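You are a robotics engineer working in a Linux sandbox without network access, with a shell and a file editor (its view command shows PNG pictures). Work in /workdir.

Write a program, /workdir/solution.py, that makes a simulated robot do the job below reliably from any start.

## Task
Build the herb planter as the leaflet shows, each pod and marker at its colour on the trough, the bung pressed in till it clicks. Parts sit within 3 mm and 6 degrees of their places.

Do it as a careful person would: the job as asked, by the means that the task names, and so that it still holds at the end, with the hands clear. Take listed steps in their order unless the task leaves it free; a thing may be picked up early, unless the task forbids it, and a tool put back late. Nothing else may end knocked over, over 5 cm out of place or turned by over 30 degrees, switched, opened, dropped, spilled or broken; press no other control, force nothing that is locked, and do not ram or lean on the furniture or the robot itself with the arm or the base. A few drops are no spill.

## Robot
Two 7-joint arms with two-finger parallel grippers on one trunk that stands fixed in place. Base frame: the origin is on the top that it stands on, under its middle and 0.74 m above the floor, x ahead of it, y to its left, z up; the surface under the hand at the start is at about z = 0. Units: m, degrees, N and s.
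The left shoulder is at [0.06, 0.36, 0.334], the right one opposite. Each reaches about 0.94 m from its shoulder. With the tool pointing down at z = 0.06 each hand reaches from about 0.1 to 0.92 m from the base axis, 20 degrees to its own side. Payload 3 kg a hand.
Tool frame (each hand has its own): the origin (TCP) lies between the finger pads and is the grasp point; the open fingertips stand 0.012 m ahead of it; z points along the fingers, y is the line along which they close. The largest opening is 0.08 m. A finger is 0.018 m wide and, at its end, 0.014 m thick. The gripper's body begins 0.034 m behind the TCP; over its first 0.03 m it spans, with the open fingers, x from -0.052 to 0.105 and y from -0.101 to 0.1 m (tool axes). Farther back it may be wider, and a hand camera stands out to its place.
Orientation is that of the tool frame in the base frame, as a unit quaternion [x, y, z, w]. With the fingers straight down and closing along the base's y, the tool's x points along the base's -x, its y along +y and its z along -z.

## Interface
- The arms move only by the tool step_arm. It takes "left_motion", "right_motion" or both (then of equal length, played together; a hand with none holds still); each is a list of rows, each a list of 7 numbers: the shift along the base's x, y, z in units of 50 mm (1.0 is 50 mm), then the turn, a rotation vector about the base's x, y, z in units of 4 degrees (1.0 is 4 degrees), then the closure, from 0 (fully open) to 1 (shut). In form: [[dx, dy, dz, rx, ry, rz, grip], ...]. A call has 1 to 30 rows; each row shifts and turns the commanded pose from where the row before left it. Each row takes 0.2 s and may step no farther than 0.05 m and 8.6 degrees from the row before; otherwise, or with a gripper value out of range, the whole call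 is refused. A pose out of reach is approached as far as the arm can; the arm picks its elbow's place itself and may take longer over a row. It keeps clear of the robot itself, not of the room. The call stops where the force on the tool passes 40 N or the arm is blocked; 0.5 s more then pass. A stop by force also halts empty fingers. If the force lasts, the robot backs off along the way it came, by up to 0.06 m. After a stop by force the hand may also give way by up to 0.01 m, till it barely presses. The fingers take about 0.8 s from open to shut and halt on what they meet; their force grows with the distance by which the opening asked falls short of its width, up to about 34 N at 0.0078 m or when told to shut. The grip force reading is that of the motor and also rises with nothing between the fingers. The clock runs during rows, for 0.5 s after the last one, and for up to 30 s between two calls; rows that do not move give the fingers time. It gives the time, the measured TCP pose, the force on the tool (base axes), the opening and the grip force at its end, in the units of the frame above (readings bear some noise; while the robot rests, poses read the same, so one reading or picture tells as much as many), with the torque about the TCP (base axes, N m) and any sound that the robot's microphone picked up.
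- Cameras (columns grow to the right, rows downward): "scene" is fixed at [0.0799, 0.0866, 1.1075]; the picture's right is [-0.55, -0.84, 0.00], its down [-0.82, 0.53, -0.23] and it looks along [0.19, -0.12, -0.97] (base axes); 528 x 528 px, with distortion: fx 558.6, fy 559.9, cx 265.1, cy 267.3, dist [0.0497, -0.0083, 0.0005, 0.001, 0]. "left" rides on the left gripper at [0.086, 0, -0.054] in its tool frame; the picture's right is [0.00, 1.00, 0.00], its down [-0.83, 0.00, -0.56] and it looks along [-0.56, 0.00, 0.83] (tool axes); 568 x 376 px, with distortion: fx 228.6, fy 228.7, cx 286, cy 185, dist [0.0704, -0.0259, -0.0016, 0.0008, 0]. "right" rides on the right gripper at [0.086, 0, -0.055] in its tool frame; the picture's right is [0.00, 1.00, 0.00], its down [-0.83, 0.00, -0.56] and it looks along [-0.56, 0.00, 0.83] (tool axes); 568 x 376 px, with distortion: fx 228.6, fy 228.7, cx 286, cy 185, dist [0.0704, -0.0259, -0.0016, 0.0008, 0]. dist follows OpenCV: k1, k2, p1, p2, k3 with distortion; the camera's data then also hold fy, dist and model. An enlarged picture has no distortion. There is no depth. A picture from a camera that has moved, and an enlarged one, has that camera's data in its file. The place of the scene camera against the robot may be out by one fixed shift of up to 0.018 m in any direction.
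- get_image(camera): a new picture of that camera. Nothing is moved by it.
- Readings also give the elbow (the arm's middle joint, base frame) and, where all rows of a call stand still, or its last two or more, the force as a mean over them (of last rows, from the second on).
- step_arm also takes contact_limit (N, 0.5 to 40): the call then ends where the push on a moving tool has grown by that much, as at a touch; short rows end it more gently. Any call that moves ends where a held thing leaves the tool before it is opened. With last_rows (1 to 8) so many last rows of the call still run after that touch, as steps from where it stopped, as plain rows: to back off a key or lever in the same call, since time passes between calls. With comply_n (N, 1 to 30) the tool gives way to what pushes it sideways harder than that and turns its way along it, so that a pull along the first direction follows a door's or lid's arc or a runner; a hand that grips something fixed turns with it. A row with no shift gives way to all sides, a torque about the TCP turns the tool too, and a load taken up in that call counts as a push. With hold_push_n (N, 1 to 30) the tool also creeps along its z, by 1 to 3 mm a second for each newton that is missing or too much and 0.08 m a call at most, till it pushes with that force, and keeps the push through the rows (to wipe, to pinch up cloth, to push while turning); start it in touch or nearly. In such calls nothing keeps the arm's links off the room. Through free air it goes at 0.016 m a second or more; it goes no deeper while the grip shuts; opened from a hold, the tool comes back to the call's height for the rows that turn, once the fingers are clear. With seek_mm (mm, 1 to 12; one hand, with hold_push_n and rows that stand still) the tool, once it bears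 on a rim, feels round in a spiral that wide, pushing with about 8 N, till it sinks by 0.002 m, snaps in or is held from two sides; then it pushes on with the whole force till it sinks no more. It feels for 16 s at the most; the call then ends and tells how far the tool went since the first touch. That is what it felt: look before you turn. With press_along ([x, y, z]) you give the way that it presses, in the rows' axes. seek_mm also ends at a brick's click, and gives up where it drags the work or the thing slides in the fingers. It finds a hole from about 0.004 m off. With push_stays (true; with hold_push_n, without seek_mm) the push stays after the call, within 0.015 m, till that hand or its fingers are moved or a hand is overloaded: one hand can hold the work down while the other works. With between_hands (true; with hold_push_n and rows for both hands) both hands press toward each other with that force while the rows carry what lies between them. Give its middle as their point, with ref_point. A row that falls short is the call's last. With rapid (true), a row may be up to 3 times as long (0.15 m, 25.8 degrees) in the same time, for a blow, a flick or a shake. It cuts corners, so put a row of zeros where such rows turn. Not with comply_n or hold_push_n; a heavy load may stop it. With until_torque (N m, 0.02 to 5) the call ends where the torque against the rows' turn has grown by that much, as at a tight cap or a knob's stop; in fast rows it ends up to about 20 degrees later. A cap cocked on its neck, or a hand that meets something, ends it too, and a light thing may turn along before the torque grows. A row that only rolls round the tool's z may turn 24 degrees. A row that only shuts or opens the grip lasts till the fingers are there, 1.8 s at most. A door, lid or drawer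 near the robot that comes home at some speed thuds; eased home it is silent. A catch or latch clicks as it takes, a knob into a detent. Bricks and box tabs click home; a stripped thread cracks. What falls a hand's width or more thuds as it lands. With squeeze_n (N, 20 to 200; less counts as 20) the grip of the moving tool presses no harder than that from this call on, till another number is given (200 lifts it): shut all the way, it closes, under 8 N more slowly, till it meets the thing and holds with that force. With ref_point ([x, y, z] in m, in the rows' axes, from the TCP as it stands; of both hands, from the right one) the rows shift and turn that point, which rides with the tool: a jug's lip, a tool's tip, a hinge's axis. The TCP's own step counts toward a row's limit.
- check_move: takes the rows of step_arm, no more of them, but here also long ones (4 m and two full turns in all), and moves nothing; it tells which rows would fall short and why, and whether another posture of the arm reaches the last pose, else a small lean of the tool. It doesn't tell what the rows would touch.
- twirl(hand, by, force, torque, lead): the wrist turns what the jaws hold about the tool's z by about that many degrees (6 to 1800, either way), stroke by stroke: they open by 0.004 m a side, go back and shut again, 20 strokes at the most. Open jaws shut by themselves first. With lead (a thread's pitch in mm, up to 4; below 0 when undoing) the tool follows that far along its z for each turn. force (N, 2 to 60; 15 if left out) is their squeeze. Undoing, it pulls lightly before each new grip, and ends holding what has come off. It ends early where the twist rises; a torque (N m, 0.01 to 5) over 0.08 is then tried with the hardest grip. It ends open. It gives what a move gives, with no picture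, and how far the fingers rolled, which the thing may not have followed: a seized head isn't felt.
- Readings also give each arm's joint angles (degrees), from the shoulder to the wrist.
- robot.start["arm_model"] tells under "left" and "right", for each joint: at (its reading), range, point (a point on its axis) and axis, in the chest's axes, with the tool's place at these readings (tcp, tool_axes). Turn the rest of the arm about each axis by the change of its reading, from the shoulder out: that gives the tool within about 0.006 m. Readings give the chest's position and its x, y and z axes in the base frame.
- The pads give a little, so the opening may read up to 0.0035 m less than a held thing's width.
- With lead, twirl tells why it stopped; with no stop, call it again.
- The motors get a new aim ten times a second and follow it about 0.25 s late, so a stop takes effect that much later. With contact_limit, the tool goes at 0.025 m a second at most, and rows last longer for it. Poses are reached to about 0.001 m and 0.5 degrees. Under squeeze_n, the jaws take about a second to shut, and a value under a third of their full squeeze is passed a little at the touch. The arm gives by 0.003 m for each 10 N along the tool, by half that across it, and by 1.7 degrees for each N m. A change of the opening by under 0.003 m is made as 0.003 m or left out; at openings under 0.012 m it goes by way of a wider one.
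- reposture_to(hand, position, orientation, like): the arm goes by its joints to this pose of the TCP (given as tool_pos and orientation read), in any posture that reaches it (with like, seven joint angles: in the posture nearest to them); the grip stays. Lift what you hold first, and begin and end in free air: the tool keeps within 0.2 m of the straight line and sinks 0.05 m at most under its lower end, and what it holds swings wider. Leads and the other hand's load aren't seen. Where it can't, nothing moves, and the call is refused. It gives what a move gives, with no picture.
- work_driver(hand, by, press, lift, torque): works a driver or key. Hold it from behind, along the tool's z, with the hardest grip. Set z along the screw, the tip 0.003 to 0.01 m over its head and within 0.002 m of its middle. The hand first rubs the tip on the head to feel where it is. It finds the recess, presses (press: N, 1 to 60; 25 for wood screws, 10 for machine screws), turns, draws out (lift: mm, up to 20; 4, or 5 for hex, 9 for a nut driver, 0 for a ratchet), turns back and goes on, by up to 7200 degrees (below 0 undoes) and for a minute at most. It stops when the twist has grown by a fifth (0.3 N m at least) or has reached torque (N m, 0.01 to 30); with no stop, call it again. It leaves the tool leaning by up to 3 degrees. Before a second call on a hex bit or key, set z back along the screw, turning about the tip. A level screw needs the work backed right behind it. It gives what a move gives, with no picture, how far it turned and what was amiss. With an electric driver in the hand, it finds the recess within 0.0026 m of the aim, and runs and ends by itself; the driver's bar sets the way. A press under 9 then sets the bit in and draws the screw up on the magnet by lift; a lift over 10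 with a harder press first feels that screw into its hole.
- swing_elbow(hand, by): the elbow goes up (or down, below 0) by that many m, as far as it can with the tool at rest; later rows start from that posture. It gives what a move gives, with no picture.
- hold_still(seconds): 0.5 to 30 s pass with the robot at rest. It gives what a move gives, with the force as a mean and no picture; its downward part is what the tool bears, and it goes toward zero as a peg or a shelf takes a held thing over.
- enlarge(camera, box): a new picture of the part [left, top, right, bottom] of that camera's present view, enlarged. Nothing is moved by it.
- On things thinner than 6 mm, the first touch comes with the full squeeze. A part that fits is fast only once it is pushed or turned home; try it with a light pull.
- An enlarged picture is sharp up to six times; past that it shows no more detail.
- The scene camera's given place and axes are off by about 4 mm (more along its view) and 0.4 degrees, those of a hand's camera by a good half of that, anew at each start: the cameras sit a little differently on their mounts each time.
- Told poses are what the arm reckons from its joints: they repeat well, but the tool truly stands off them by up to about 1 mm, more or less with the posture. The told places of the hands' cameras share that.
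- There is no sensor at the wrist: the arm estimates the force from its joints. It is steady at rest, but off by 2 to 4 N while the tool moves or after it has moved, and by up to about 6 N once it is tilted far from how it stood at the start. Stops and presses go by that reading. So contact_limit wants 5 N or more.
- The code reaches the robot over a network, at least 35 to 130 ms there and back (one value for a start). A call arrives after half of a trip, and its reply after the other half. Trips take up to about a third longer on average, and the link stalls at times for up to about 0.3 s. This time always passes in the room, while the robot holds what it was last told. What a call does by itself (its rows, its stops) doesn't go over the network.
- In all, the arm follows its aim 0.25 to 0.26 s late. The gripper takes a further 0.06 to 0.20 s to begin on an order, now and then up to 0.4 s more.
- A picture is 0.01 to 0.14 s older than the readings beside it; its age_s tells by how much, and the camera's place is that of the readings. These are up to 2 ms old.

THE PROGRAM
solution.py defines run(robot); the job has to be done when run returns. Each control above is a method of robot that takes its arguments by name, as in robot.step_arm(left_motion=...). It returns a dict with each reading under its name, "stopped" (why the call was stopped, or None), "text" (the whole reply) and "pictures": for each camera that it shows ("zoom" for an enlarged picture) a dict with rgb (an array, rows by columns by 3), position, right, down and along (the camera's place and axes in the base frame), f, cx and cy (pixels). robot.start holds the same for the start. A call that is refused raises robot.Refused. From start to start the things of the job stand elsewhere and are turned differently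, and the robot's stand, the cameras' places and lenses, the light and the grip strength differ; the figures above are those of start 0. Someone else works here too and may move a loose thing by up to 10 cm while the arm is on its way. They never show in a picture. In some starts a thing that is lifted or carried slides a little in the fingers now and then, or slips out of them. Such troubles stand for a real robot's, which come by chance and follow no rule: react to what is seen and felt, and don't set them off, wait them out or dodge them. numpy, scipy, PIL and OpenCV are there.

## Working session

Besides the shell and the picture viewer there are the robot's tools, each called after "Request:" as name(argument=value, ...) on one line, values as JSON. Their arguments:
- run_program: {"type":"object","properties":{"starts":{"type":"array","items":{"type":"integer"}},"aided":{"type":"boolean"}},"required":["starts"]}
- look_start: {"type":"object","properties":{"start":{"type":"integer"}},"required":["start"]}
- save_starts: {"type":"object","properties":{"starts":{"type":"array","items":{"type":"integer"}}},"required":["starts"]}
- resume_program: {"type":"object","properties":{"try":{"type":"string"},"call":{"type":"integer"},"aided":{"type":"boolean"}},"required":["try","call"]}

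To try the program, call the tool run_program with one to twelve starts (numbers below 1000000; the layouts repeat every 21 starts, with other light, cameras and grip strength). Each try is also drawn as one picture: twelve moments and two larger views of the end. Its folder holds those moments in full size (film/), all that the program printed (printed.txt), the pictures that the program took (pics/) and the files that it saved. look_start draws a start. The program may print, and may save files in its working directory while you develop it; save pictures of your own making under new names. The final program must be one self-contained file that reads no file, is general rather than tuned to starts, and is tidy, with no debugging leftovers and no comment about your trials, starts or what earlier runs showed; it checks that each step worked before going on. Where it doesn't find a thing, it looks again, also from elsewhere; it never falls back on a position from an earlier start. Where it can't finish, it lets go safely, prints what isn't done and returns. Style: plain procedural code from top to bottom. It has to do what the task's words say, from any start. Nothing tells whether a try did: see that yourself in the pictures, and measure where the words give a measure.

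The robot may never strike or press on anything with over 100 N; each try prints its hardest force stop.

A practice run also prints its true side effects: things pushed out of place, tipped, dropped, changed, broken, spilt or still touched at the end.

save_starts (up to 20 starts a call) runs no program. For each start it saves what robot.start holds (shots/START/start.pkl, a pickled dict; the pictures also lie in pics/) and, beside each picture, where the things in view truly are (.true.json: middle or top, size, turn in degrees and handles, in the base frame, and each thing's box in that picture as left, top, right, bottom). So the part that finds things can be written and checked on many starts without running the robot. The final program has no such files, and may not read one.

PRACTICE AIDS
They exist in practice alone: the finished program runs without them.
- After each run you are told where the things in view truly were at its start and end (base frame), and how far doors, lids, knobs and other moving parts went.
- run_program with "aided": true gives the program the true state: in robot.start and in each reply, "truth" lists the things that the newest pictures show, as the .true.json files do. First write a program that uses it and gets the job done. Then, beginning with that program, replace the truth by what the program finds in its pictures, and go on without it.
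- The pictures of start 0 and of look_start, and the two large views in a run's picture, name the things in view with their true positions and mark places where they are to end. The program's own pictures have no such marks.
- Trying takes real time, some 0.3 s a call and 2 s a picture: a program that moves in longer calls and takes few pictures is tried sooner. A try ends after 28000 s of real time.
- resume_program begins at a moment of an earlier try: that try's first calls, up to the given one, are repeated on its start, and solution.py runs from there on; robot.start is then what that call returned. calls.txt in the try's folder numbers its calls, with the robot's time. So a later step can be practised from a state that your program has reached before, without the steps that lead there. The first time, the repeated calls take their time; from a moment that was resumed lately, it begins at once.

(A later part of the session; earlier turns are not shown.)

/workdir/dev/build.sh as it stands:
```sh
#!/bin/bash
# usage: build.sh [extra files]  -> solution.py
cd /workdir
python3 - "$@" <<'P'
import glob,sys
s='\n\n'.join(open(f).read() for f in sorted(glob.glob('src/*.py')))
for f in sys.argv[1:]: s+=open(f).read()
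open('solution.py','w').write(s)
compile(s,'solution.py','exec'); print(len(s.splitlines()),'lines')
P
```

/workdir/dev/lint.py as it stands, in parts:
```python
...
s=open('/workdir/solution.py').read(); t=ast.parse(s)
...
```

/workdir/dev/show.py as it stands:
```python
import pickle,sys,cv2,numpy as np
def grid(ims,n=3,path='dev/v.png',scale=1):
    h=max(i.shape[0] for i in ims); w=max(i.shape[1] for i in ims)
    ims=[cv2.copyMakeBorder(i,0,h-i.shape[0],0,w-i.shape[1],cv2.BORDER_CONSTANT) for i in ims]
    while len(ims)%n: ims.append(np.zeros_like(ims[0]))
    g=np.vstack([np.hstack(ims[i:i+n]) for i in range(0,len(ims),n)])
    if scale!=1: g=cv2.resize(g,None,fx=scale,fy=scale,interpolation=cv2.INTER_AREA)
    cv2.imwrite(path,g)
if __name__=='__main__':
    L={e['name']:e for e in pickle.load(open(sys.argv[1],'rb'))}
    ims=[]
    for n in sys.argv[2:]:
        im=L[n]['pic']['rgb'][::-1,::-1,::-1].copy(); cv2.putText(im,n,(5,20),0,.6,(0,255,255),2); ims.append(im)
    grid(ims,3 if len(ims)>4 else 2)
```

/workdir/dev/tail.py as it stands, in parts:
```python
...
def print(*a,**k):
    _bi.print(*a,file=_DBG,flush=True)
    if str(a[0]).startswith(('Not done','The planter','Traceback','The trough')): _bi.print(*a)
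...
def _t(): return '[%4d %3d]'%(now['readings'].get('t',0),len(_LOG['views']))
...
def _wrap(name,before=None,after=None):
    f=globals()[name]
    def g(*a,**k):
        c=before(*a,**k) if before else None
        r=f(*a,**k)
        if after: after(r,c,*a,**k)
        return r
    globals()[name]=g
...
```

```bash
cd /workdir && cat >> dev/tail.py <<'EOF'
def _marg(r,c,h,ends,sc):
    low=[(round(float(m)),s[0][1][:3,3].round().tolist()) for m,s in r['margins'] if m<8]
    if low or r['own margin']<0: print(_t(),'   margins',low,'own %.0f'%r['own margin'])
_wrap('with_margins',after=_marg)
_wrap('joint_route',after=lambda r,c,h,a,b,s:r is None and print(_t(),'   NO ROUTE',h,a.round(),b.round()))
EOF
dev/build.sh && python3 dev/lint.py; dev/build.sh dev/tail.py; cat dev/sum.sh; cat dev/ends.py
```

```text
2360 lines
unused function run
['s pose with its middle over a spot and its lowest point at the spot', 'joint angles', 'orientation', 'left the tool', 'has slipped out of the fingers', 'measured', 'down', 'along', 'position', 'zoom', 'tinge', 'cholesky', 's pose together with how each hand', 's pose in the part', 'the trough is nowhere to be seen', 'is not where it was', 'the trough was not where it had been', 's place for the plate', 'the plate has caught on the rim', 'has been set down as it was held', 'snap', 'click', 'the bung cannot be reached', 'the bung has not clicked home', 'does not show at its seat', 'cannot be taken as it seems to lie', 'does not go home']
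over120 0 over130 0 (120, 2014)
2451 lines
#!/bin/bash
# anomalies of runs
for d in "$@"; do f=$d/debug.txt; [ -f $f ] || f=$d/printed.txt; echo "--- $d"; grep -E "Setback|SLID|examine|STAGE|NO PLAN|search|found|regain|set down|glide|reposture|push moved|OFF|limit|left the tool|thud|Error|out of reach|LOST|Not done" $f | grep -v "push moved .* 30\.\|F .* 29\.\|F .* 30\." | cut -c1-${W:-170}; done
import sys,glob,cv2
sys.path.insert(0,'/workdir/dev')
from show import grid
k=int(sys.argv[1]); ims=[]
for d in sys.argv[2:]:
    f=sorted(glob.glob(d+'/pics/*_zoom.png'),key=lambda f:int(f.split('/')[-1].split('_')[0]))[-k]
    im=cv2.imread(f)[::-1,::-1].copy(); cv2.putText(im,d[5:],(5,20),0,.7,(0,255,255),2); ims.append(im)
grid(ims,3)
```

Request:
run_program(starts=[151,136,137,138,139,140,141,142,143,144,145,146])

```text
start 151: the program ran to its end; ended at 1132 s after 546 calls; force stops 0; side effects: none; picture: runs/057_start151/film.png
truly, at the start (base frame, m): herb planter trough middle [0.308, -0.08, 0.041], turned -90.0 degrees; pot plate middle [0.194, -0.08, 0.018], turned -90.0 degrees; pot basket middle [0.22, -0.325, 0.038], turned -173.0 degrees; seedling dome middle [0.161, -0.44, 0.037], turned 2.0 degrees; basil pod middle [0.29, 0.145, 0.042], turned -90.0 degrees; basil marker middle [0.255, 0.21, 0.034], turned -90.0 degrees; pot basket middle [0.307, -0.315, 0.038], turned -90.0 degrees; seedling dome middle [0.269, -0.481, 0.034], turned -12.0 degrees; thyme pod middle [0.441, 0.188, 0.042], turned 0.0 degrees; thyme marker middle [0.31, 0.21, 0.034], turned -90.0 degrees; pot basket middle [0.383, -0.302, 0.038], turned -65.0 degrees; seedling dome middle [0.446, -0.415, 0.037], turned 79.0 degrees; chives pod middle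 [0.197, 0.086, 0.042], turned 35.0 degrees; chives marker middle [0.2, 0.21, 0.034], turned -90.0 degrees; gauge tube middle [0.215, 0.275, 0.052], turned -90.0 degrees; level float middle [0.28, 0.275, 0.06], turned -90.0 degrees
truly, at the end (base frame, m): herb planter trough middle [0.307, -0.079, 0.041], turned -90.0 degrees; pot plate middle [0.315, -0.08, 0.074], turned -90.0 degrees; pot basket middle [0.315, -0.146, 0.063], turned -129.0 degrees; seedling dome middle [0.315, -0.146, 0.108], turned 50.0 degrees; basil pod middle [0.315, -0.013, 0.071], turned -122.0 degrees; basil marker middle [0.269, -0.014, 0.079], turned -90.0 degrees; pot basket middle [0.316, -0.08, 0.063], turned -34.0 degrees; seedling dome middle [0.316, -0.079, 0.108], turned 122.0 degrees; thyme pod middle [0.315, -0.079, 0.071], turned -38.0 degrees; thyme marker middle [0.268, -0.079, 0.079], turned -90.0 degrees; pot basket middle [0.316, -0.013, 0.063], turned -51.0 degrees; seedling dome middle [0.315, -0.013, 0.108], turned 130.0 degrees; chives pod middle [0.314, -0.145, 0.071], turned -49.0 degrees; chives marker middle [0.268, -0.145, 0.079], turned -90.0 degrees; gauge tube middle [0.277, -0.201, 0.06], turned -20.0 degrees; level float middle [0.277, -0.201, 0.068], turned 74.0 degrees
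The planter is built.

start 136: the program ran to its end; ended at 925 s after 509 calls; force stops 0; side effects: none; picture: runs/057_start136/film.png
truly, at the start (base frame, m): herb planter trough middle [0.347, -0.116, 0.041], turned -90.0 degrees; pot plate middle [0.233, -0.117, 0.018], turned -90.0 degrees; pot basket middle [0.239, -0.363, 0.038], turned 128.0 degrees; seedling dome middle [0.227, -0.492, 0.037], turned 91.0 degrees; basil pod middle [0.284, 0.081, 0.042], turned 3.0 degrees; basil marker middle [0.291, 0.173, 0.034], turned -90.0 degrees; pot basket middle [0.348, -0.351, 0.038], turned -90.0 degrees; seedling dome middle [0.351, -0.483, 0.037], turned -179.0 degrees; thyme pod middle [0.456, 0.106, 0.042], turned -67.0 degrees; thyme marker middle [0.346, 0.174, 0.034], turned -90.0 degrees; pot basket middle [0.44, -0.35, 0.038], turned -90.0 degrees; seedling dome middle [0.45, -0.471, 0.037], turned 64.0 degrees; chives pod middle [0.201, 0.02, 0.042], turned 105.0 degrees; chives marker middle [0.236, 0.173, 0.034], turned -90.0 degrees; gauge tube middle [0.251, 0.238, 0.052], turned -90.0 degrees; level float middle [0.316, 0.238, 0.06], turned -90.0 degrees
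truly, at the end (base frame, m): herb planter trough middle [0.347, -0.115, 0.041], turned -90.0 degrees; pot plate middle [0.355, -0.115, 0.074], turned -90.0 degrees; pot basket middle [0.355, -0.181, 0.063], turned -169.0 degrees; seedling dome middle [0.355, -0.181, 0.108], turned 18.0 degrees; basil pod middle [0.354, -0.049, 0.071], turned -20.0 degrees; basil marker middle [0.307, -0.049, 0.079], turned -90.0 degrees; pot basket middle [0.355, -0.115, 0.063], turned -48.0 degrees; seedling dome middle [0.355, -0.114, 0.108], turned -98.0 degrees; thyme pod middle [0.354, -0.114, 0.071], turned -129.0 degrees; thyme marker middle [0.308, -0.116, 0.079], turned -89.0 degrees; pot basket middle [0.355, -0.049, 0.063], turned -40.0 degrees; seedling dome middle [0.354, -0.048, 0.108], turned 117.0 degrees; chives pod middle [0.355, -0.18, 0.071], turned 133.0 degrees; chives marker middle [0.308, -0.182, 0.079], turned -90.0 degrees; gauge tube middle [0.317, -0.236, 0.06], turned 44.0 degrees; level float middle [0.317, -0.237, 0.068], turned 71.0 degrees
The planter is built.

start 137: the program ran to its end; ended at 991 s after 508 calls; force stops 0; side effects: none; picture: runs/057_start137/film.png
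truly, at the start (base frame, m): herb planter trough middle [0.352, -0.138, 0.041], turned -88.0 degrees; pot plate middle [0.238, -0.142, 0.018], turned -88.0 degrees; pot basket middle [0.195, -0.36, 0.032], turned 68.0 degrees; seedling dome middle [0.236, -0.485, 0.037], turned -44.0 degrees; basil pod middle [0.326, 0.086, 0.042], turned -88.0 degrees; basil marker middle [0.289, 0.15, 0.034], turned -88.0 degrees; pot basket middle [0.36, -0.373, 0.038], turned -88.0 degrees; seedling dome middle [0.328, -0.45, 0.037], turned 167.0 degrees; thyme pod middle [0.487, 0.135, 0.042], turned -33.0 degrees; thyme marker middle [0.344, 0.152, 0.034], turned -88.0 degrees; pot basket middle [0.448, -0.349, 0.038], turned 30.0 degrees; seedling dome middle [0.491, -0.464, 0.037], turned -177.0 degrees; chives pod middle [0.239, 0.047, 0.042], turned 84.0 degrees; chives marker middle [0.234, 0.148, 0.034], turned -88.0 degrees; gauge tube middle [0.247, 0.214, 0.052], turned -88.0 degrees; level float middle [0.312, 0.216, 0.06], turned -88.0 degrees
truly, at the end (base frame, m): herb planter trough middle [0.352, -0.138, 0.041], turned -88.0 degrees; pot plate middle [0.36, -0.138, 0.074], turned -88.0 degrees; pot basket middle [0.362, -0.204, 0.063], turned 139.0 degrees; seedling dome middle [0.363, -0.203, 0.108], turned 26.0 degrees; basil pod middle [0.358, -0.071, 0.071], turned -88.0 degrees; basil marker middle [0.31, -0.073, 0.079], turned -88.0 degrees; pot basket middle [0.36, -0.137, 0.063], turned -34.0 degrees; seedling dome middle [0.36, -0.137, 0.108], turned -143.0 degrees; thyme pod middle [0.36, -0.137, 0.071], turned -87.0 degrees; thyme marker middle [0.313, -0.139, 0.079], turned -88.0 degrees; pot basket middle [0.358, -0.072, 0.063], turned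 59.0 degrees; seedling dome middle [0.358, -0.072, 0.108], turned -132.0 degrees; chives pod middle [0.362, -0.203, 0.071], turned 65.0 degrees; chives marker middle [0.315, -0.205, 0.079], turned -88.0 degrees; gauge tube middle [0.327, -0.26, 0.06], turned 30.0 degrees; level float middle [0.327, -0.26, 0.068], turned -113.0 degrees
The planter is built.

start 138: the program ran to its end; ended at 1151 s after 575 calls; force stops 0; side effects: none; picture: runs/057_start138/film.png
truly, at the start (base frame, m): herb planter trough middle [0.31, -0.137, 0.041], turned -90.0 degrees; pot plate middle [0.154, -0.081, 0.017], turned -111.0 degrees; pot basket middle [0.216, -0.372, 0.038], turned -90.0 degrees; basil pod middle [0.258, 0.097, 0.042], turned 166.0 degrees; basil marker middle [0.257, 0.153, 0.034], turned -90.0 degrees; pot basket middle [0.308, -0.372, 0.038], turned -90.0 degrees; thyme pod middle [0.417, 0.093, 0.042], turned 3.0 degrees; thyme marker middle [0.312, 0.153, 0.034], turned -90.0 degrees; pot basket middle [0.422, -0.348, 0.038], turned 10.0 degrees; seedling dome middle [0.443, -0.544, 0.032], turned -10.0 degrees; chives pod middle [0.112, 0.122, 0.016], turned 89.0 degrees; chives marker middle [0.202, 0.153, 0.034], turned -90.0 degrees; gauge tube middle [0.217, 0.218, 0.052], turned -90.0 degrees; level float middle [0.282, 0.218, 0.06], turned -90.0 degrees; lamp post middle [0.382, 0.153, 0.095], turned -90.0 degrees; lamp post middle [0.382, 0.218, 0.095], turned -90.0 degrees
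truly, at the end (base frame, m): herb planter trough middle [0.31, -0.136, 0.041], turned -90.0 degrees; pot plate middle [0.318, -0.136, 0.074], turned -90.0 degrees; pot basket middle [0.318, -0.202, 0.063], turned -34.0 degrees; seedling dome middle [0.318, -0.202, 0.108], turned -68.0 degrees; basil pod middle [0.318, -0.071, 0.071], turned 150.0 degrees; basil marker middle [0.271, -0.07, 0.079], turned -90.0 degrees; pot basket middle [0.318, -0.136, 0.063], turned -78.0 degrees; seedling dome middle [0.318, -0.136, 0.108], turned 39.0 degrees; thyme pod middle [0.317, -0.137, 0.071], turned 51.0 degrees; thyme marker middle [0.271, -0.136, 0.079], turned -90.0 degrees; pot basket middle [0.318, -0.07, 0.063], turned 75.0 degrees; seedling dome middle [0.318, -0.07, 0.108], turned 23.0 degrees; chives pod middle [0.317, -0.202, 0.071], turned 86.0 degrees; chives marker middle [0.271, -0.202, 0.079], turned -90.0 degrees; gauge tube middle [0.28, -0.257, 0.06], turned -29.0 degrees; level float middle [0.281, -0.257, 0.068], turned -120.0 degrees
The planter is built.

start 139: the program ran to its end; ended at 1054 s after 553 calls; force stops 0; side effects: none; picture: runs/057_start139/film.png
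truly, at the start (base frame, m): herb planter trough middle [0.355, -0.123, 0.041], turned -89.0 degrees; pot plate middle [0.241, -0.126, 0.018], turned -89.0 degrees; pot basket middle [0.267, -0.36, 0.038], turned -89.0 degrees; seedling dome middle [0.236, -0.446, 0.037], turned 128.0 degrees; basil pod middle [0.367, 0.11, 0.042], turned -114.0 degrees; basil marker middle [0.295, 0.166, 0.034], turned -89.0 degrees; pot basket middle [0.359, -0.358, 0.038], turned -89.0 degrees; seedling dome middle [0.358, -0.481, 0.037], turned 57.0 degrees; thyme pod middle [0.434, 0.127, 0.042], turned 77.0 degrees; thyme marker middle [0.35, 0.167, 0.034], turned -89.0 degrees; pot basket middle [0.468, -0.334, 0.038], turned 159.0 degrees; seedling dome middle [0.457, -0.508, 0.037], turned -66.0 degrees; chives pod middle [0.22, 0.045, 0.042], turned 150.0 degrees; chives marker middle [0.24, 0.164, 0.034], turned -89.0 degrees; gauge tube middle [0.254, 0.23, 0.052], turned -89.0 degrees; level float middle [0.319, 0.231, 0.06], turned -89.0 degrees
truly, at the end (base frame, m): herb planter trough middle [0.354, -0.123, 0.041], turned -88.0 degrees; pot plate middle [0.362, -0.123, 0.074], turned -89.0 degrees; pot basket middle [0.364, -0.188, 0.063], turned -70.0 degrees; seedling dome middle [0.364, -0.188, 0.108], turned 137.0 degrees; basil pod middle [0.36, -0.057, 0.071], turned -122.0 degrees; basil marker middle [0.313, -0.058, 0.079], turned -89.0 degrees; pot basket middle [0.362, -0.123, 0.063], turned -49.0 degrees; seedling dome middle [0.362, -0.122, 0.108], turned 65.0 degrees; thyme pod middle [0.362, -0.123, 0.071], turned 27.0 degrees; thyme marker middle [0.315, -0.124, 0.079], turned -88.0 degrees; pot basket middle [0.36, -0.057, 0.063], turned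 -127.0 degrees; seedling dome middle [0.36, -0.056, 0.108], turned -15.0 degrees; chives pod middle [0.365, -0.188, 0.071], turned 164.0 degrees; chives marker middle [0.317, -0.19, 0.079], turned -88.0 degrees; gauge tube middle [0.327, -0.245, 0.06], turned 34.0 degrees; level float middle [0.327, -0.245, 0.068], turned 78.0 degrees
The planter is built.

start 140: the program ran to its end; ended at 1009 s after 519 calls; force stops 0; side effects: none; picture: runs/057_start140/film.png
truly, at the start (base frame, m): herb planter trough middle [0.364, -0.124, 0.041], turned -89.0 degrees; pot plate middle [0.224, -0.118, 0.018], turned 70.0 degrees; pot basket middle [0.27, -0.339, 0.038], turned 84.0 degrees; seedling dome middle [0.218, -0.512, 0.032], turned -157.0 degrees; basil pod middle [0.343, 0.101, 0.042], turned -89.0 degrees; basil marker middle [0.308, 0.165, 0.034], turned -89.0 degrees; pot basket middle [0.262, -0.418, 0.038], turned -11.0 degrees; seedling dome middle [0.349, -0.46, 0.037], turned -58.0 degrees; thyme pod middle [0.418, 0.102, 0.042], turned -89.0 degrees; thyme marker middle [0.363, 0.166, 0.034], turned -89.0 degrees; pot basket middle [0.492, -0.341, 0.038], turned 175.0 degrees; seedling dome middle [0.407, -0.343, 0.037], turned -70.0 degrees; chives pod middle [0.171, 0.071, 0.017], turned 104.0 degrees; chives marker middle [0.253, 0.165, 0.034], turned -89.0 degrees; gauge tube middle [0.267, 0.23, 0.052], turned -89.0 degrees; level float middle [0.332, 0.231, 0.06], turned -89.0 degrees
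truly, at the end (base frame, m): herb planter trough middle [0.364, -0.124, 0.041], turned -89.0 degrees; pot plate middle [0.372, -0.124, 0.074], turned 91.0 degrees; pot basket middle [0.372, -0.124, 0.063], turned 72.0 degrees; seedling dome middle [0.373, -0.19, 0.108], turned -76.0 degrees; basil pod middle [0.37, -0.058, 0.071], turned -115.0 degrees; basil marker middle [0.324, -0.059, 0.079], turned -89.0 degrees; pot basket middle [0.373, -0.19, 0.063], turned 59.0 degrees; seedling dome middle [0.372, -0.123, 0.108], turned 12.0 degrees; thyme pod middle [0.372, -0.123, 0.071], turned -121.0 degrees; thyme marker middle [0.325, -0.125, 0.079], turned -89.0 degrees; pot basket middle [0.371, -0.058, 0.063], turned -167.0 degrees; seedling dome middle [0.371, -0.058, 0.108], turned -49.0 degrees; chives pod middle [0.374, -0.189, 0.071], turned -93.0 degrees; chives marker middle [0.326, -0.19, 0.079], turned -89.0 degrees; gauge tube middle [0.336, -0.245, 0.06], turned 112.0 degrees; level float middle [0.336, -0.245, 0.068], turned 50.0 degrees
The planter is built.

start 141: the program ran to its end; ended at 1122 s after 583 calls; force stops 0; side effects: none; picture: runs/057_start141/film.png
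truly, at the start (base frame, m): herb planter trough middle [0.329, -0.171, 0.041], turned -92.0 degrees; pot plate middle [0.215, -0.166, 0.018], turned -92.0 degrees; pot basket middle [0.218, -0.421, 0.038], turned 64.0 degrees; seedling dome middle [0.231, -0.533, 0.037], turned 91.0 degrees; basil pod middle [0.32, 0.055, 0.042], turned -92.0 degrees; basil marker middle [0.287, 0.121, 0.034], turned -92.0 degrees; pot basket middle [0.344, -0.436, 0.038], turned -58.0 degrees; seedling dome middle [0.437, -0.475, 0.037], turned 111.0 degrees; thyme pod middle [0.458, 0.097, 0.042], turned 124.0 degrees; thyme marker middle [0.342, 0.119, 0.034], turned -92.0 degrees; pot basket middle [0.461, -0.394, 0.038], turned -88.0 degrees; seedling dome middle [0.459, -0.575, 0.032], turned 164.0 degrees; chives pod middle [0.204, 0.055, 0.042], turned -6.0 degrees; chives marker middle [0.232, 0.123, 0.034], turned -92.0 degrees; gauge tube middle [0.25, 0.188, 0.052], turned -92.0 degrees; level float middle [0.315, 0.185, 0.06], turned -92.0 degrees
truly, at the end (base frame, m): herb planter trough middle [0.33, -0.17, 0.041], turned -93.0 degrees; pot plate middle [0.338, -0.171, 0.074], turned -93.0 degrees; pot basket middle [0.335, -0.237, 0.063], turned 147.0 degrees; seedling dome middle [0.335, -0.236, 0.108], turned 169.0 degrees; basil pod middle [0.34, -0.105, 0.071], turned -109.0 degrees; basil marker middle [0.294, -0.103, 0.079], turned -93.0 degrees; pot basket middle [0.338, -0.171, 0.063], turned 3.0 degrees; seedling dome middle [0.338, -0.17, 0.108], turned 136.0 degrees; thyme pod middle [0.337, -0.171, 0.071], turned 90.0 degrees; thyme marker middle [0.291, -0.169, 0.079], turned -92.0 degrees; pot basket middle [0.341, -0.105, 0.063], turned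 -27.0 degrees; seedling dome middle [0.341, -0.104, 0.108], turned 125.0 degrees; chives pod middle [0.335, -0.236, 0.071], turned -27.0 degrees; chives marker middle [0.288, -0.234, 0.079], turned -92.0 degrees; gauge tube middle [0.294, -0.29, 0.06], turned -122.0 degrees; level float middle [0.294, -0.29, 0.068], turned -43.0 degrees
The planter is built.

start 142: the program ran to its end; ended at 946 s after 493 calls; force stops 0; side effects: none; picture: runs/057_start142/film.png
truly, at the start (base frame, m): herb planter trough middle [0.349, -0.144, 0.041], turned -94.0 degrees; pot plate middle [0.235, -0.137, 0.018], turned -94.0 degrees; pot basket middle [0.258, -0.358, 0.038], turned -78.0 degrees; seedling dome middle [0.21, -0.521, 0.037], turned -3.0 degrees; basil pod middle [0.346, 0.081, 0.042], turned -94.0 degrees; basil marker middle [0.315, 0.148, 0.034], turned -94.0 degrees; pot basket middle [0.333, -0.379, 0.038], turned -94.0 degrees; seedling dome middle [0.327, -0.474, 0.037], turned -94.0 degrees; thyme pod middle [0.464, 0.084, 0.042], turned 93.0 degrees; thyme marker middle [0.37, 0.145, 0.034], turned -94.0 degrees; pot basket middle [0.455, -0.405, 0.038], turned 170.0 degrees; seedling dome middle [0.44, -0.557, 0.033], turned -14.0 degrees; chives pod middle [0.219, 0.097, 0.042], turned 29.0 degrees; chives marker middle [0.26, 0.152, 0.034], turned -94.0 degrees; gauge tube middle [0.279, 0.216, 0.052], turned -94.0 degrees; level float middle [0.344, 0.212, 0.06], turned -94.0 degrees
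truly, at the end (base frame, m): herb planter trough middle [0.349, -0.144, 0.041], turned -94.0 degrees; pot plate middle [0.357, -0.145, 0.074], turned -94.0 degrees; pot basket middle [0.357, -0.145, 0.063], turned -58.0 degrees; seedling dome middle [0.353, -0.211, 0.108], turned -81.0 degrees; basil pod middle [0.361, -0.079, 0.071], turned -124.0 degrees; basil marker middle [0.314, -0.076, 0.079], turned -94.0 degrees; pot basket middle [0.353, -0.211, 0.063], turned -88.0 degrees; seedling dome middle [0.357, -0.145, 0.108], turned -38.0 degrees; thyme pod middle [0.357, -0.144, 0.071], turned 60.0 degrees; thyme marker middle [0.31, -0.142, 0.079], turned -94.0 degrees; pot basket middle [0.362, -0.079, 0.063], turned -154.0 degrees; seedling dome middle [0.362, -0.078, 0.108], turned 45.0 degrees; chives pod middle [0.353, -0.21, 0.071], turned 32.0 degrees; chives marker middle [0.306, -0.207, 0.079], turned -94.0 degrees; gauge tube middle [0.311, -0.263, 0.06], turned 129.0 degrees; level float middle [0.312, -0.263, 0.068], turned 141.0 degrees
The planter is built.

start 143: the program ran to its end; ended at 1072 s after 535 calls; force stops 0; side effects: none; picture: runs/057_start143/film.png
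truly, at the start (base frame, m): herb planter trough middle [0.358, -0.149, 0.041], turned -91.0 degrees; pot plate middle [0.244, -0.146, 0.018], turned -91.0 degrees; pot basket middle [0.259, -0.381, 0.038], turned -91.0 degrees; seedling dome middle [0.255, -0.51, 0.037], turned 43.0 degrees; basil pod middle [0.389, 0.048, 0.042], turned -10.0 degrees; basil marker middle [0.311, 0.143, 0.034], turned -91.0 degrees; pot basket middle [0.351, -0.383, 0.038], turned -91.0 degrees; seedling dome middle [0.349, -0.478, 0.037], turned -91.0 degrees; thyme pod middle [0.453, 0.068, 0.042], turned 147.0 degrees; thyme marker middle [0.366, 0.141, 0.034], turned -91.0 degrees; pot basket middle [0.443, -0.386, 0.038], turned -91.0 degrees; seedling dome middle [0.512, -0.472, 0.035], turned -25.0 degrees; chives pod middle [0.27, 0.078, 0.042], turned -91.0 degrees; chives marker middle [0.256, 0.144, 0.034], turned -91.0 degrees; gauge tube middle [0.273, 0.208, 0.052], turned -91.0 degrees; level float middle [0.338, 0.207, 0.06], turned -91.0 degrees
truly, at the end (base frame, m): herb planter trough middle [0.357, -0.148, 0.041], turned -91.0 degrees; pot plate middle [0.366, -0.149, 0.074], turned -91.0 degrees; pot basket middle [0.364, -0.215, 0.063], turned -34.0 degrees; seedling dome middle [0.364, -0.215, 0.108], turned 98.0 degrees; basil pod middle [0.367, -0.082, 0.071], turned -8.0 degrees; basil marker middle [0.32, -0.082, 0.079], turned -91.0 degrees; pot basket middle [0.366, -0.149, 0.063], turned -51.0 degrees; seedling dome middle [0.366, -0.148, 0.108], turned -20.0 degrees; thyme pod middle [0.366, -0.148, 0.071], turned 155.0 degrees; thyme marker middle [0.319, -0.148, 0.079], turned -91.0 degrees; pot basket middle [0.367, -0.082, 0.063],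 turned -67.0 degrees; seedling dome middle [0.366, -0.082, 0.108], turned -10.0 degrees; chives pod middle [0.365, -0.214, 0.071], turned -155.0 degrees; chives marker middle [0.317, -0.214, 0.079], turned -92.0 degrees; gauge tube middle [0.325, -0.268, 0.06], turned 43.0 degrees; level float middle [0.325, -0.269, 0.068], turned -44.0 degrees
The planter is built.

start 144: the program ran to its end; ended at 1075 s after 514 calls; force stops 1, the hardest at 40 N; side effects: none; picture: runs/057_start144/film.png
truly, at the start (base frame, m): herb planter trough middle [0.288, -0.087, 0.041], turned -88.0 degrees; pot plate middle [0.174, -0.09, 0.018], turned -88.0 degrees; pot basket middle [0.196, -0.314, 0.038], turned -35.0 degrees; seedling dome middle [0.169, -0.438, 0.037], turned 62.0 degrees; basil pod middle [0.264, 0.137, 0.042], turned -88.0 degrees; basil marker middle [0.227, 0.201, 0.034], turned -88.0 degrees; pot basket middle [0.294, -0.322, 0.038], turned -88.0 degrees; seedling dome middle [0.313, -0.445, 0.037], turned -91.0 degrees; thyme pod middle [0.421, 0.184, 0.042], turned -63.0 degrees; thyme marker middle [0.282, 0.203, 0.034], turned -88.0 degrees; pot basket middle [0.386, -0.319, 0.038], turned -88.0 degrees; seedling dome middle [0.401, -0.462, 0.037], turned -7.0 degrees; chives pod middle [0.189, 0.135, 0.042], turned -88.0 degrees; chives marker middle [0.172, 0.2, 0.034], turned -88.0 degrees; gauge tube middle [0.185, 0.265, 0.052], turned -88.0 degrees; level float middle [0.25, 0.267, 0.06], turned -88.0 degrees
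truly, at the end (base frame, m): herb planter trough middle [0.286, -0.086, 0.041], turned -88.0 degrees; pot plate middle [0.294, -0.086, 0.074], turned -88.0 degrees; pot basket middle [0.296, -0.152, 0.063], turned 13.0 degrees; seedling dome middle [0.296, -0.152, 0.108], turned 64.0 degrees; basil pod middle [0.293, -0.02, 0.071], turned -92.0 degrees; basil marker middle [0.245, -0.021, 0.079], turned -88.0 degrees; pot basket middle [0.295, -0.086, 0.063], turned -132.0 degrees; seedling dome middle [0.295, -0.085, 0.108], turned -41.0 degrees; thyme pod middle [0.294, -0.085, 0.071], turned -107.0 degrees; thyme marker middle [0.247, -0.087, 0.079], turned -88.0 degrees; pot basket middle [0.292, -0.02, 0.063], turned -70.0 degrees; seedling dome middle [0.293, -0.02, 0.108], turned 20.0 degrees; chives pod middle [0.296, -0.151, 0.071], turned -78.0 degrees; chives marker middle [0.249, -0.153, 0.079], turned 92.0 degrees; gauge tube middle [0.26, -0.208, 0.06], turned -54.0 degrees; level float middle [0.26, -0.209, 0.068], turned 118.0 degrees
The planter is built.

start 145: the program ran to its end; ended at 935 s after 495 calls; force stops 0; side effects: none; picture: runs/057_start145/film.png
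truly, at the start (base frame, m): herb planter trough middle [0.357, -0.135, 0.041], turned -88.0 degrees; pot plate middle [0.217, -0.12, 0.018], turned -67.0 degrees; pot basket middle [0.225, -0.384, 0.038], turned -89.0 degrees; seedling dome middle [0.233, -0.501, 0.037], turned 160.0 degrees; basil pod middle [0.331, 0.089, 0.042], turned -88.0 degrees; basil marker middle [0.294, 0.153, 0.034], turned -88.0 degrees; pot basket middle [0.364, -0.37, 0.038], turned -88.0 degrees; seedling dome middle [0.353, -0.538, 0.034], turned -14.0 degrees; thyme pod middle [0.441, 0.081, 0.042], turned 154.0 degrees; thyme marker middle [0.349, 0.155, 0.034], turned -88.0 degrees; pot basket middle [0.436, -0.343, 0.038], turned 3.0 degrees; seedling dome middle [0.459, -0.462, 0.037], turned -88.0 degrees; chives pod middle [0.217, 0.027, 0.042], turned -2.0 degrees; chives marker middle [0.239, 0.151, 0.034], turned -88.0 degrees; gauge tube middle [0.252, 0.216, 0.052], turned -88.0 degrees; level float middle [0.317, 0.219, 0.06], turned -88.0 degrees
truly, at the end (base frame, m): herb planter trough middle [0.357, -0.135, 0.041], turned -88.0 degrees; pot plate middle [0.365, -0.135, 0.074], turned -88.0 degrees; pot basket middle [0.367, -0.201, 0.063], turned -11.0 degrees; seedling dome middle [0.367, -0.201, 0.108], turned 80.0 degrees; basil pod middle [0.363, -0.069, 0.071], turned -110.0 degrees; basil marker middle [0.316, -0.07, 0.079], turned -88.0 degrees; pot basket middle [0.365, -0.135, 0.063], turned -39.0 degrees; seedling dome middle [0.365, -0.135, 0.108], turned -29.0 degrees; thyme pod middle [0.366, -0.134, 0.071], turned 112.0 degrees; thyme marker middle [0.318, -0.136, 0.079], turned -88.0 degrees; pot basket middle [0.363, -0.069, 0.063],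 turned 42.0 degrees; seedling dome middle [0.363, -0.068, 0.108], turned -44.0 degrees; chives pod middle [0.368, -0.2, 0.071], turned 31.0 degrees; chives marker middle [0.32, -0.202, 0.079], turned -88.0 degrees; gauge tube middle [0.331, -0.257, 0.06], turned 50.0 degrees; level float middle [0.331, -0.256, 0.068], turned -106.0 degrees
The planter is built.

start 146: the program ran to its end; ended at 953 s after 484 calls; force stops 0; side effects: none; picture: runs/057_start146/film.png
truly, at the start (base frame, m): herb planter trough middle [0.36, -0.114, 0.041], turned -91.0 degrees; pot plate middle [0.203, -0.105, 0.017], turned -46.0 degrees; pot basket middle [0.228, -0.336, 0.038], turned 164.0 degrees; seedling dome middle [0.254, -0.516, 0.034], turned -22.0 degrees; basil pod middle [0.344, 0.111, 0.042], turned -91.0 degrees; basil marker middle [0.31, 0.176, 0.034], turned -91.0 degrees; pot basket middle [0.37, -0.333, 0.038], turned 37.0 degrees; seedling dome middle [0.36, -0.424, 0.037], turned 91.0 degrees; thyme pod middle [0.457, 0.092, 0.042], turned 156.0 degrees; thyme marker middle [0.365, 0.176, 0.034], turned -91.0 degrees; pot basket middle [0.474, -0.364, 0.038], turned -87.0 degrees; seedling dome middle [0.458, -0.481, 0.037], turned 25.0 degrees; chives pod middle [0.245, 0.051, 0.042], turned -158.0 degrees; chives marker middle [0.255, 0.177, 0.034], turned -91.0 degrees; gauge tube middle [0.27, 0.242, 0.052], turned -91.0 degrees; level float middle [0.335, 0.241, 0.06], turned -91.0 degrees
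truly, at the end (base frame, m): herb planter trough middle [0.359, -0.113, 0.041], turned -90.0 degrees; pot plate middle [0.367, -0.113, 0.074], turned -90.0 degrees; pot basket middle [0.367, -0.179, 0.063], turned -155.0 degrees; seedling dome middle [0.367, -0.18, 0.108], turned 111.0 degrees; basil pod middle [0.369, -0.047, 0.071], turned -118.0 degrees; basil marker middle [0.321, -0.047, 0.079], turned -90.0 degrees; pot basket middle [0.367, -0.113, 0.063], turned 122.0 degrees; seedling dome middle [0.368, -0.113, 0.108], turned 109.0 degrees; thyme pod middle [0.368, -0.113, 0.071], turned 151.0 degrees; thyme marker middle [0.32, -0.113, 0.079], turned -90.0 degrees; pot basket middle [0.369, -0.047, 0.063], turned -54.0 degrees; seedling dome middle [0.368, -0.048, 0.108], turned 47.0 degrees; chives pod middle [0.367, -0.179, 0.071], turned -138.0 degrees; chives marker middle [0.32, -0.179, 0.079], turned -90.0 degrees; gauge tube middle [0.329, -0.234, 0.06], turned 109.0 degrees; level float middle [0.329, -0.233, 0.068], turned -87.0 degrees
The planter is built.
```

```bash
cd /workdir && for d in runs/057_*; do echo "--- $d"; grep -E "Setback|NO PLAN|NO ROUTE|regain|set down|glide|thud|Error|LOST|Not done|margins|STAGE" $d/debug.txt | cut -c1-130; done; python3 dev/ends.py 1 runs/057_*
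```

```text
--- runs/057_start136
[   0   0]    margins [(-45, [685.0, -75.0, 160.0])] own 14
[ 216  37]    glide [ 238.56 -363.04  171.49]
Setback: the left arm found no free way.
[ 224  37]    glide [ 241.43 -361.93  171.98]
[ 226  37]    glide [ 240.46 -362.3   171.8 ]
[ 227  37]    glide [ 239.73 -362.7   171.85]
[ 229  37]    glide [ 238.55 -363.05  171.49]
--- runs/057_start137
[ 203  39] == basket: left cost 40 lean 27 yaw 2 at [ 205. -359.    7.   26.  -88.] STAGE (11s)
--- runs/057_start138
[   3   0]    margins [(-56, [685.0, -75.0, 160.0])] own 14
[ 224  37]    glide [ 227.62 -358.74  166.07]
[ 226  37]    glide [ 217.89 -369.8   169.23]
[ 349  58] == yellow pod: right cost 49 lean 33 yaw 174 at [144. 122.  13.  83. -90.] STAGE (34s)
Setback: the dome stuck 4 mm short of its seat.
[ 777 119] == bung: left cost 50 lean 2 yaw -11 at [ 205. -306.    9.    0.  102.] STAGE (16s)
[ 806 119]    glide [ 213.14 -303.61  136.81]
[ 808 119]    glide [ 210.6  -306.87  135.9 ]
[ 847 123]    glide [ 270.62 -414.68  118.26]
[ 848 123]    glide [ 269.13 -414.99  121.68]
[ 850 123]    glide [ 268.47 -415.51  125.69]
[ 852 123]    glide [ 268.68 -415.76  130.03]
--- runs/057_start139
[   0   0]    margins [(-27, [685.0, -75.0, 160.0])] own 14
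[ 478  81]      stopped: stopped (left hand): the held thing left the tool {'heard': 'thud', 'stopped (left hand)': 'the held thin
Setback: the dome has slipped out of the fingers.
Setback: the purple marker stuck 3 mm short of its seat.
--- runs/057_start140
[ 219  37]    glide [ 261.32 -418.44  169.83]
Setback: the left arm found no free way.
[ 333  58] == yellow pod: left cost 46 lean 15 yaw 14 at [202.  76.  13.  85. -78.] STAGE (22s)
[ 457  69]    margins [(5, [-220.0, 0.0, 775.0])] own 14
--- runs/057_start141
Setback: the plate is not where it was.
Setback: the left hand was held up on its way down.
Setback: the basket has slipped out of the fingers.
Setback: the basket has slipped out of the fingers.
[ 823 137]    glide [ 218.83 -354.35  131.42]
--- runs/057_start142
--- runs/057_start143
[ 629 113] == bung: left cost 56 lean 38 yaw 178 at [ 202. -286.    9.   63.  -90.] STAGE (24s)
[ 692 115]      stopped: stopped (left hand): the held thing left the tool {'heard': 'thud', 'stopped (left hand)': 'the held thin
Setback: the bung has slipped out of the fingers.
--- runs/057_start144
[ 630 102] == tube: right cost 26 lean 22 yaw -32 at [186. 267.   9.   0. -47.] STAGE (19s)
--- runs/057_start145
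--- runs/057_start146
[   3   0]    margins [(4, [685.0, -75.0, 160.0])] own 14
--- runs/057_start151
[   0   0]    margins [(-52, [685.0, -75.0, 160.0])] own 14
[ 518  81]    margins [] own -1
Setback: the right hand was held up on its way down.
[ 735 120] == bung: left cost 72 lean 30 yaw 57 at [ 117. -252.   20.  180.   27.] STAGE (34s)
Setback: the left hand was held up on its way down.
[ 908 133]    margins [(6, [316.0, -14.0, 118.0]), (5, [316.0, -14.0, 98.0])] own 14
```

View /workdir/dev/v.png

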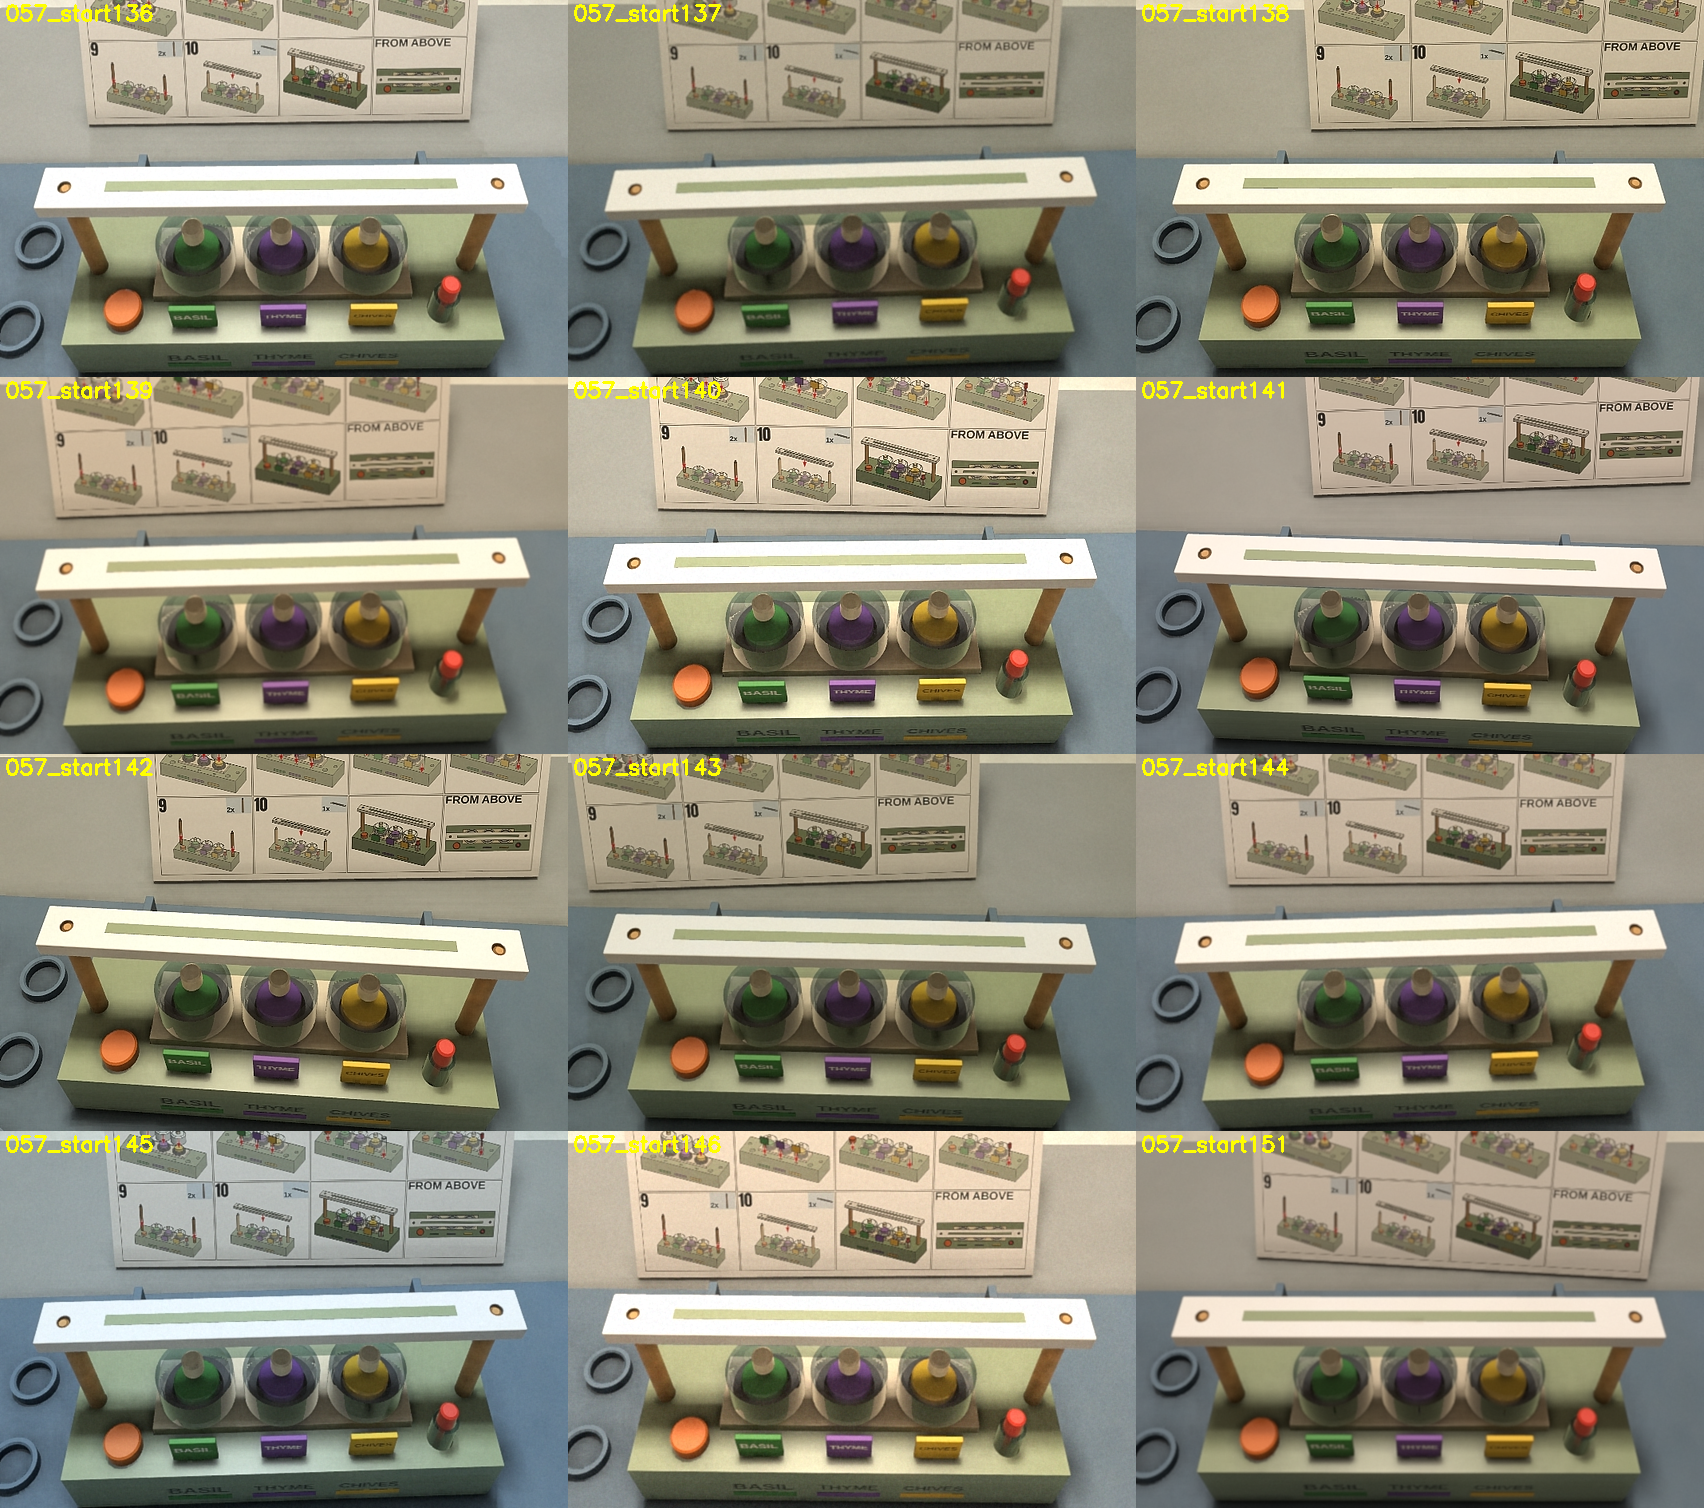

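```bash
cd /workdir && grep -n -B2 -A2 "passed\|40 N\|measured" runs/057_start144/debug.txt | cut -c1-200 | head -14; echo; grep -A8 "== yellow marker" runs/057_start144/debug.txt | cut -c1-150; echo ---141; grep -B8 -A6 "held up" runs/057_start141/debug.txt | cut -c1-170; echo ---151; grep -B7 -A5 "held up" runs/057_start151/debug.txt | cut -c1-170; python3 - <<'EOF'
import glob,cv2
f=sorted(glob.glob('runs/057_start144/pics/*_zoom.png'),key=lambda f:int(f.split('/')[-1].split('_')[0]))[-1]
im=cv2.imread(f)[::-1,::-1]
cv2.imwrite('dev/v.png',cv2.resize(im[270:350,150:430],None,fx=3,fy=3,interpolation=cv2.INTER_CUBIC))
EOF
```

```text
188-[ 811 121]      stopped: stopped in row 11 (left hand): touch 
189-[ 811 121]    sink left 3.2 F [-1.   0.   3.7] off [-0.19 -0.34] at  open 0.0
190:[ 813 121]      stopped: stopped in row 9 (left hand): the force on the tool passed its limit at 40 N (the readings are from after the stop) {'heard': 'snap'}
191-[ 813 121]    push moved [ 0.4 -0.5 -3.3] F [-0.7 -0.7  2.7]
192-[ 815 121] == tube: left cost 15 lean 0 yaw 30 at [ 356. -364.    8.    0.    0.]  (3s)

[ 690 106] == yellow marker: right cost 26 lean 22 yaw 2 at [173. 201.  10.   0. -88.]  (2s)
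[ 699 107]    refit 0.57 (was 0.59) [-1.23 -0.77 -0.38] tilt 0.0 free 0.57/0.4
[ 705 108]    refit 0.56 (was 0.59) [-0.29  0.03 -0.31] tilt 0.0 free 0.56/0.4
[ 713 108]    held 34.0 [ 0.07  0.12 -0.15  0.14 -0.11 -0.16]
[ 715 108]    reposture False [ 15. -15.  52. 155. 159. -26. -96.] [  42.    4.   29.  136.   92.   12. -111.]
[ 721 110]    in hand 0.56 bottom [-0.99 -0.53  0.79] top [-0.73 -0.42  0.69] turn [ 0.22 -0.34  0.16] 
[ 721 110]    trough 0.65 [-0.67  0.44  1.65 -0.05]
[ 725 112]    in hand 0.69 bottom [-0.11  0.    0.01] top [ 0.11 -0.06 -0.07] turn [-0.02 -0.29  0.13] 
[ 725 112]    trough 0.64 [ 0.39  0.12 -0.35 -0.03]
---141
Setback: the plate is not where it was.
[  96  18] search plate [ 213.72 -166.24    7.35]
[ 123  24]   examine plate [ 223. -220.    8.    0.   88.] 0.85 -> (array([ 223., -220.,    7.,    1.,  -92.]), '0.52')
[ 123  24]   found (array([ 223.03, -220.  ,    7.12,    0.64,  -92.39]), '0.52')
[ 123  24] == plate: left cost 19 lean 1 yaw 178 at [ 223. -220.    7.    1.  -92.]  (0s)
[ 139  25]    refit 0.74 (was 0.52) [-1.    0.39  0.32] tilt 0.1 free 0.74/0.4
[ 145  26]    refit 0.77 (was 0.52) [-0.03  0.03 -0.05] tilt 0.1 free 0.77/0.5
[ 147  26]      stopped: stopped in row 5 (left hand): touch 
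Setback: the left hand was held up on its way down.
[ 149  26] == plate: left cost 20 lean 0 yaw -2 at [ 222. -220.    7.    0.  -92.]  (0s)
[ 157  27]    refit 0.74 (was 0.52) [ 1.17 -0.81 -0.04] tilt 0.1 free 0.74/0.5
[ 162  28]    refit 0.77 (was 0.52) [-0.   -0.05 -0.06] tilt 0.0 free 0.77/0.3
[ 170  28]    held 23.0 [-0.03 -0.43  0.45 -0.26  0.09 -0.17]
[ 173  30]    in hand 0.60 bottom [0.88 0.1  0.64] top [0.96 0.12 0.64] turn [ 0.05 -0.31 -0.06] 
[ 173  30]    trough 0.67 [-0.15  0.98 -0.18 -0.02]
---151
[ 611 102]    sink left 0.4 F [0.3 0.1 2. ] off [ 0.1  -0.01] at [  0.01 -38.85  56.4 ] open 33.6
[ 615 103]    trough 0.52 [ 0.33  0.19 -1.02  0.02]
[ 615 103]    confirm 0.71 [-0.41 -0.38  0.51 -0.4  -0.   -0.04] 
[ 615 103] == yellow marker: right cost 39 lean 15 yaw 0 at [199. 209.  11.   0. -90.]  (15s)
[ 637 104]    refit 0.54 (was 0.54) [-0.16 -0.36 -0.55] tilt 0.1 free 0.54/0.7
[ 642 105]    refit 0.63 (was 0.54) [0.12 0.14 0.32] tilt 0.1 free 0.63/0.7
[ 643 105]      stopped: None {'right hand out of reach, approached as far as the arm can': "row 4 (row 4: the arm would meet the robot's body; short by 0.004 m and 0.0 d
Setback: the right hand was held up on its way down.
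[ 645 105] == yellow marker: right cost 63 lean 15 yaw 0 at [199. 209.  11.   0. -90.]  (15s)
[ 663 106]    refit 0.52 (was 0.54) [-0.22 -0.2  -0.28] tilt 0.1 free 0.51/0.4
[ 668 107]    refit 0.62 (was 0.54) [0.1  0.08 0.14] tilt 0.1 free 0.62/0.4
[ 676 107]    held 33.3 [ 0.1  -0.09 -0.13  0.15 -0.13  0.08]
[ 680 109]    in hand 0.78 bottom [ 0.56  0.26 -0.78] top [ 0.7   0.16 -0.74] turn [-0.1  -0.18 -0.09] 
--
[ 735 120]    confirm 0.69 [-0.02 -0.25 -0.05 -0.32  0.14  0.02] 
[ 735 120] == bung: left cost 72 lean 30 yaw 57 at [ 117. -252.   20.  180.   27.] STAGE (34s)
[ 773 121]    refit 0.39 (was 0.51) [-0.54 -0.89  0.5 ] tilt 180.0 free 0.38/179.3
[ 780 122]    refit 0.38 (was 0.51) [-0.06 -0.37 -0.43] tilt 180.0 free 0.38/179.7
[ 795 122]    held 19.1 [-0.27 -0.01  1.14 -0.    0.2   0.12]
[ 800 123]    in hand 0.42 bottom [-2.76  0.64  0.9 ] top [-3.12  0.71  1.11] turn [-0.19 -1.16  0.05] 
[ 804 123]      stopped: stopped in row 17 (left hand): the arm was blocked {'the left forearm leant on something, up to 20 N': ''}
Setback: the left hand was held up on its way down.
[ 809 124]    in hand 0.37 bottom [-0.1   0.02  0.29] top [-0.06 -0.01  0.27] turn [ 0.07  0.14 -0.04] 
[ 815 125]    in hand 0.37 bottom [ 0.23 -0.04 -0.36] top [ 0.11  0.06 -0.29] turn [-0.24 -0.38  0.14] 
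[ 817 126]    in hand 0.34 bottom [ 0.96  0.24 -1.01] top [ 1.25  0.21 -1.17] turn [ 0.07  0.94 -0.07] 
[ 819 127]    in hand 0.36 bottom [-0.74 -0.3   0.81] top [-1.02 -0.26  0.97] turn [-0.08 -0.91  0.09] 
[ 823 127]      stopped: stopped in row 8 (left hand): touch 
```

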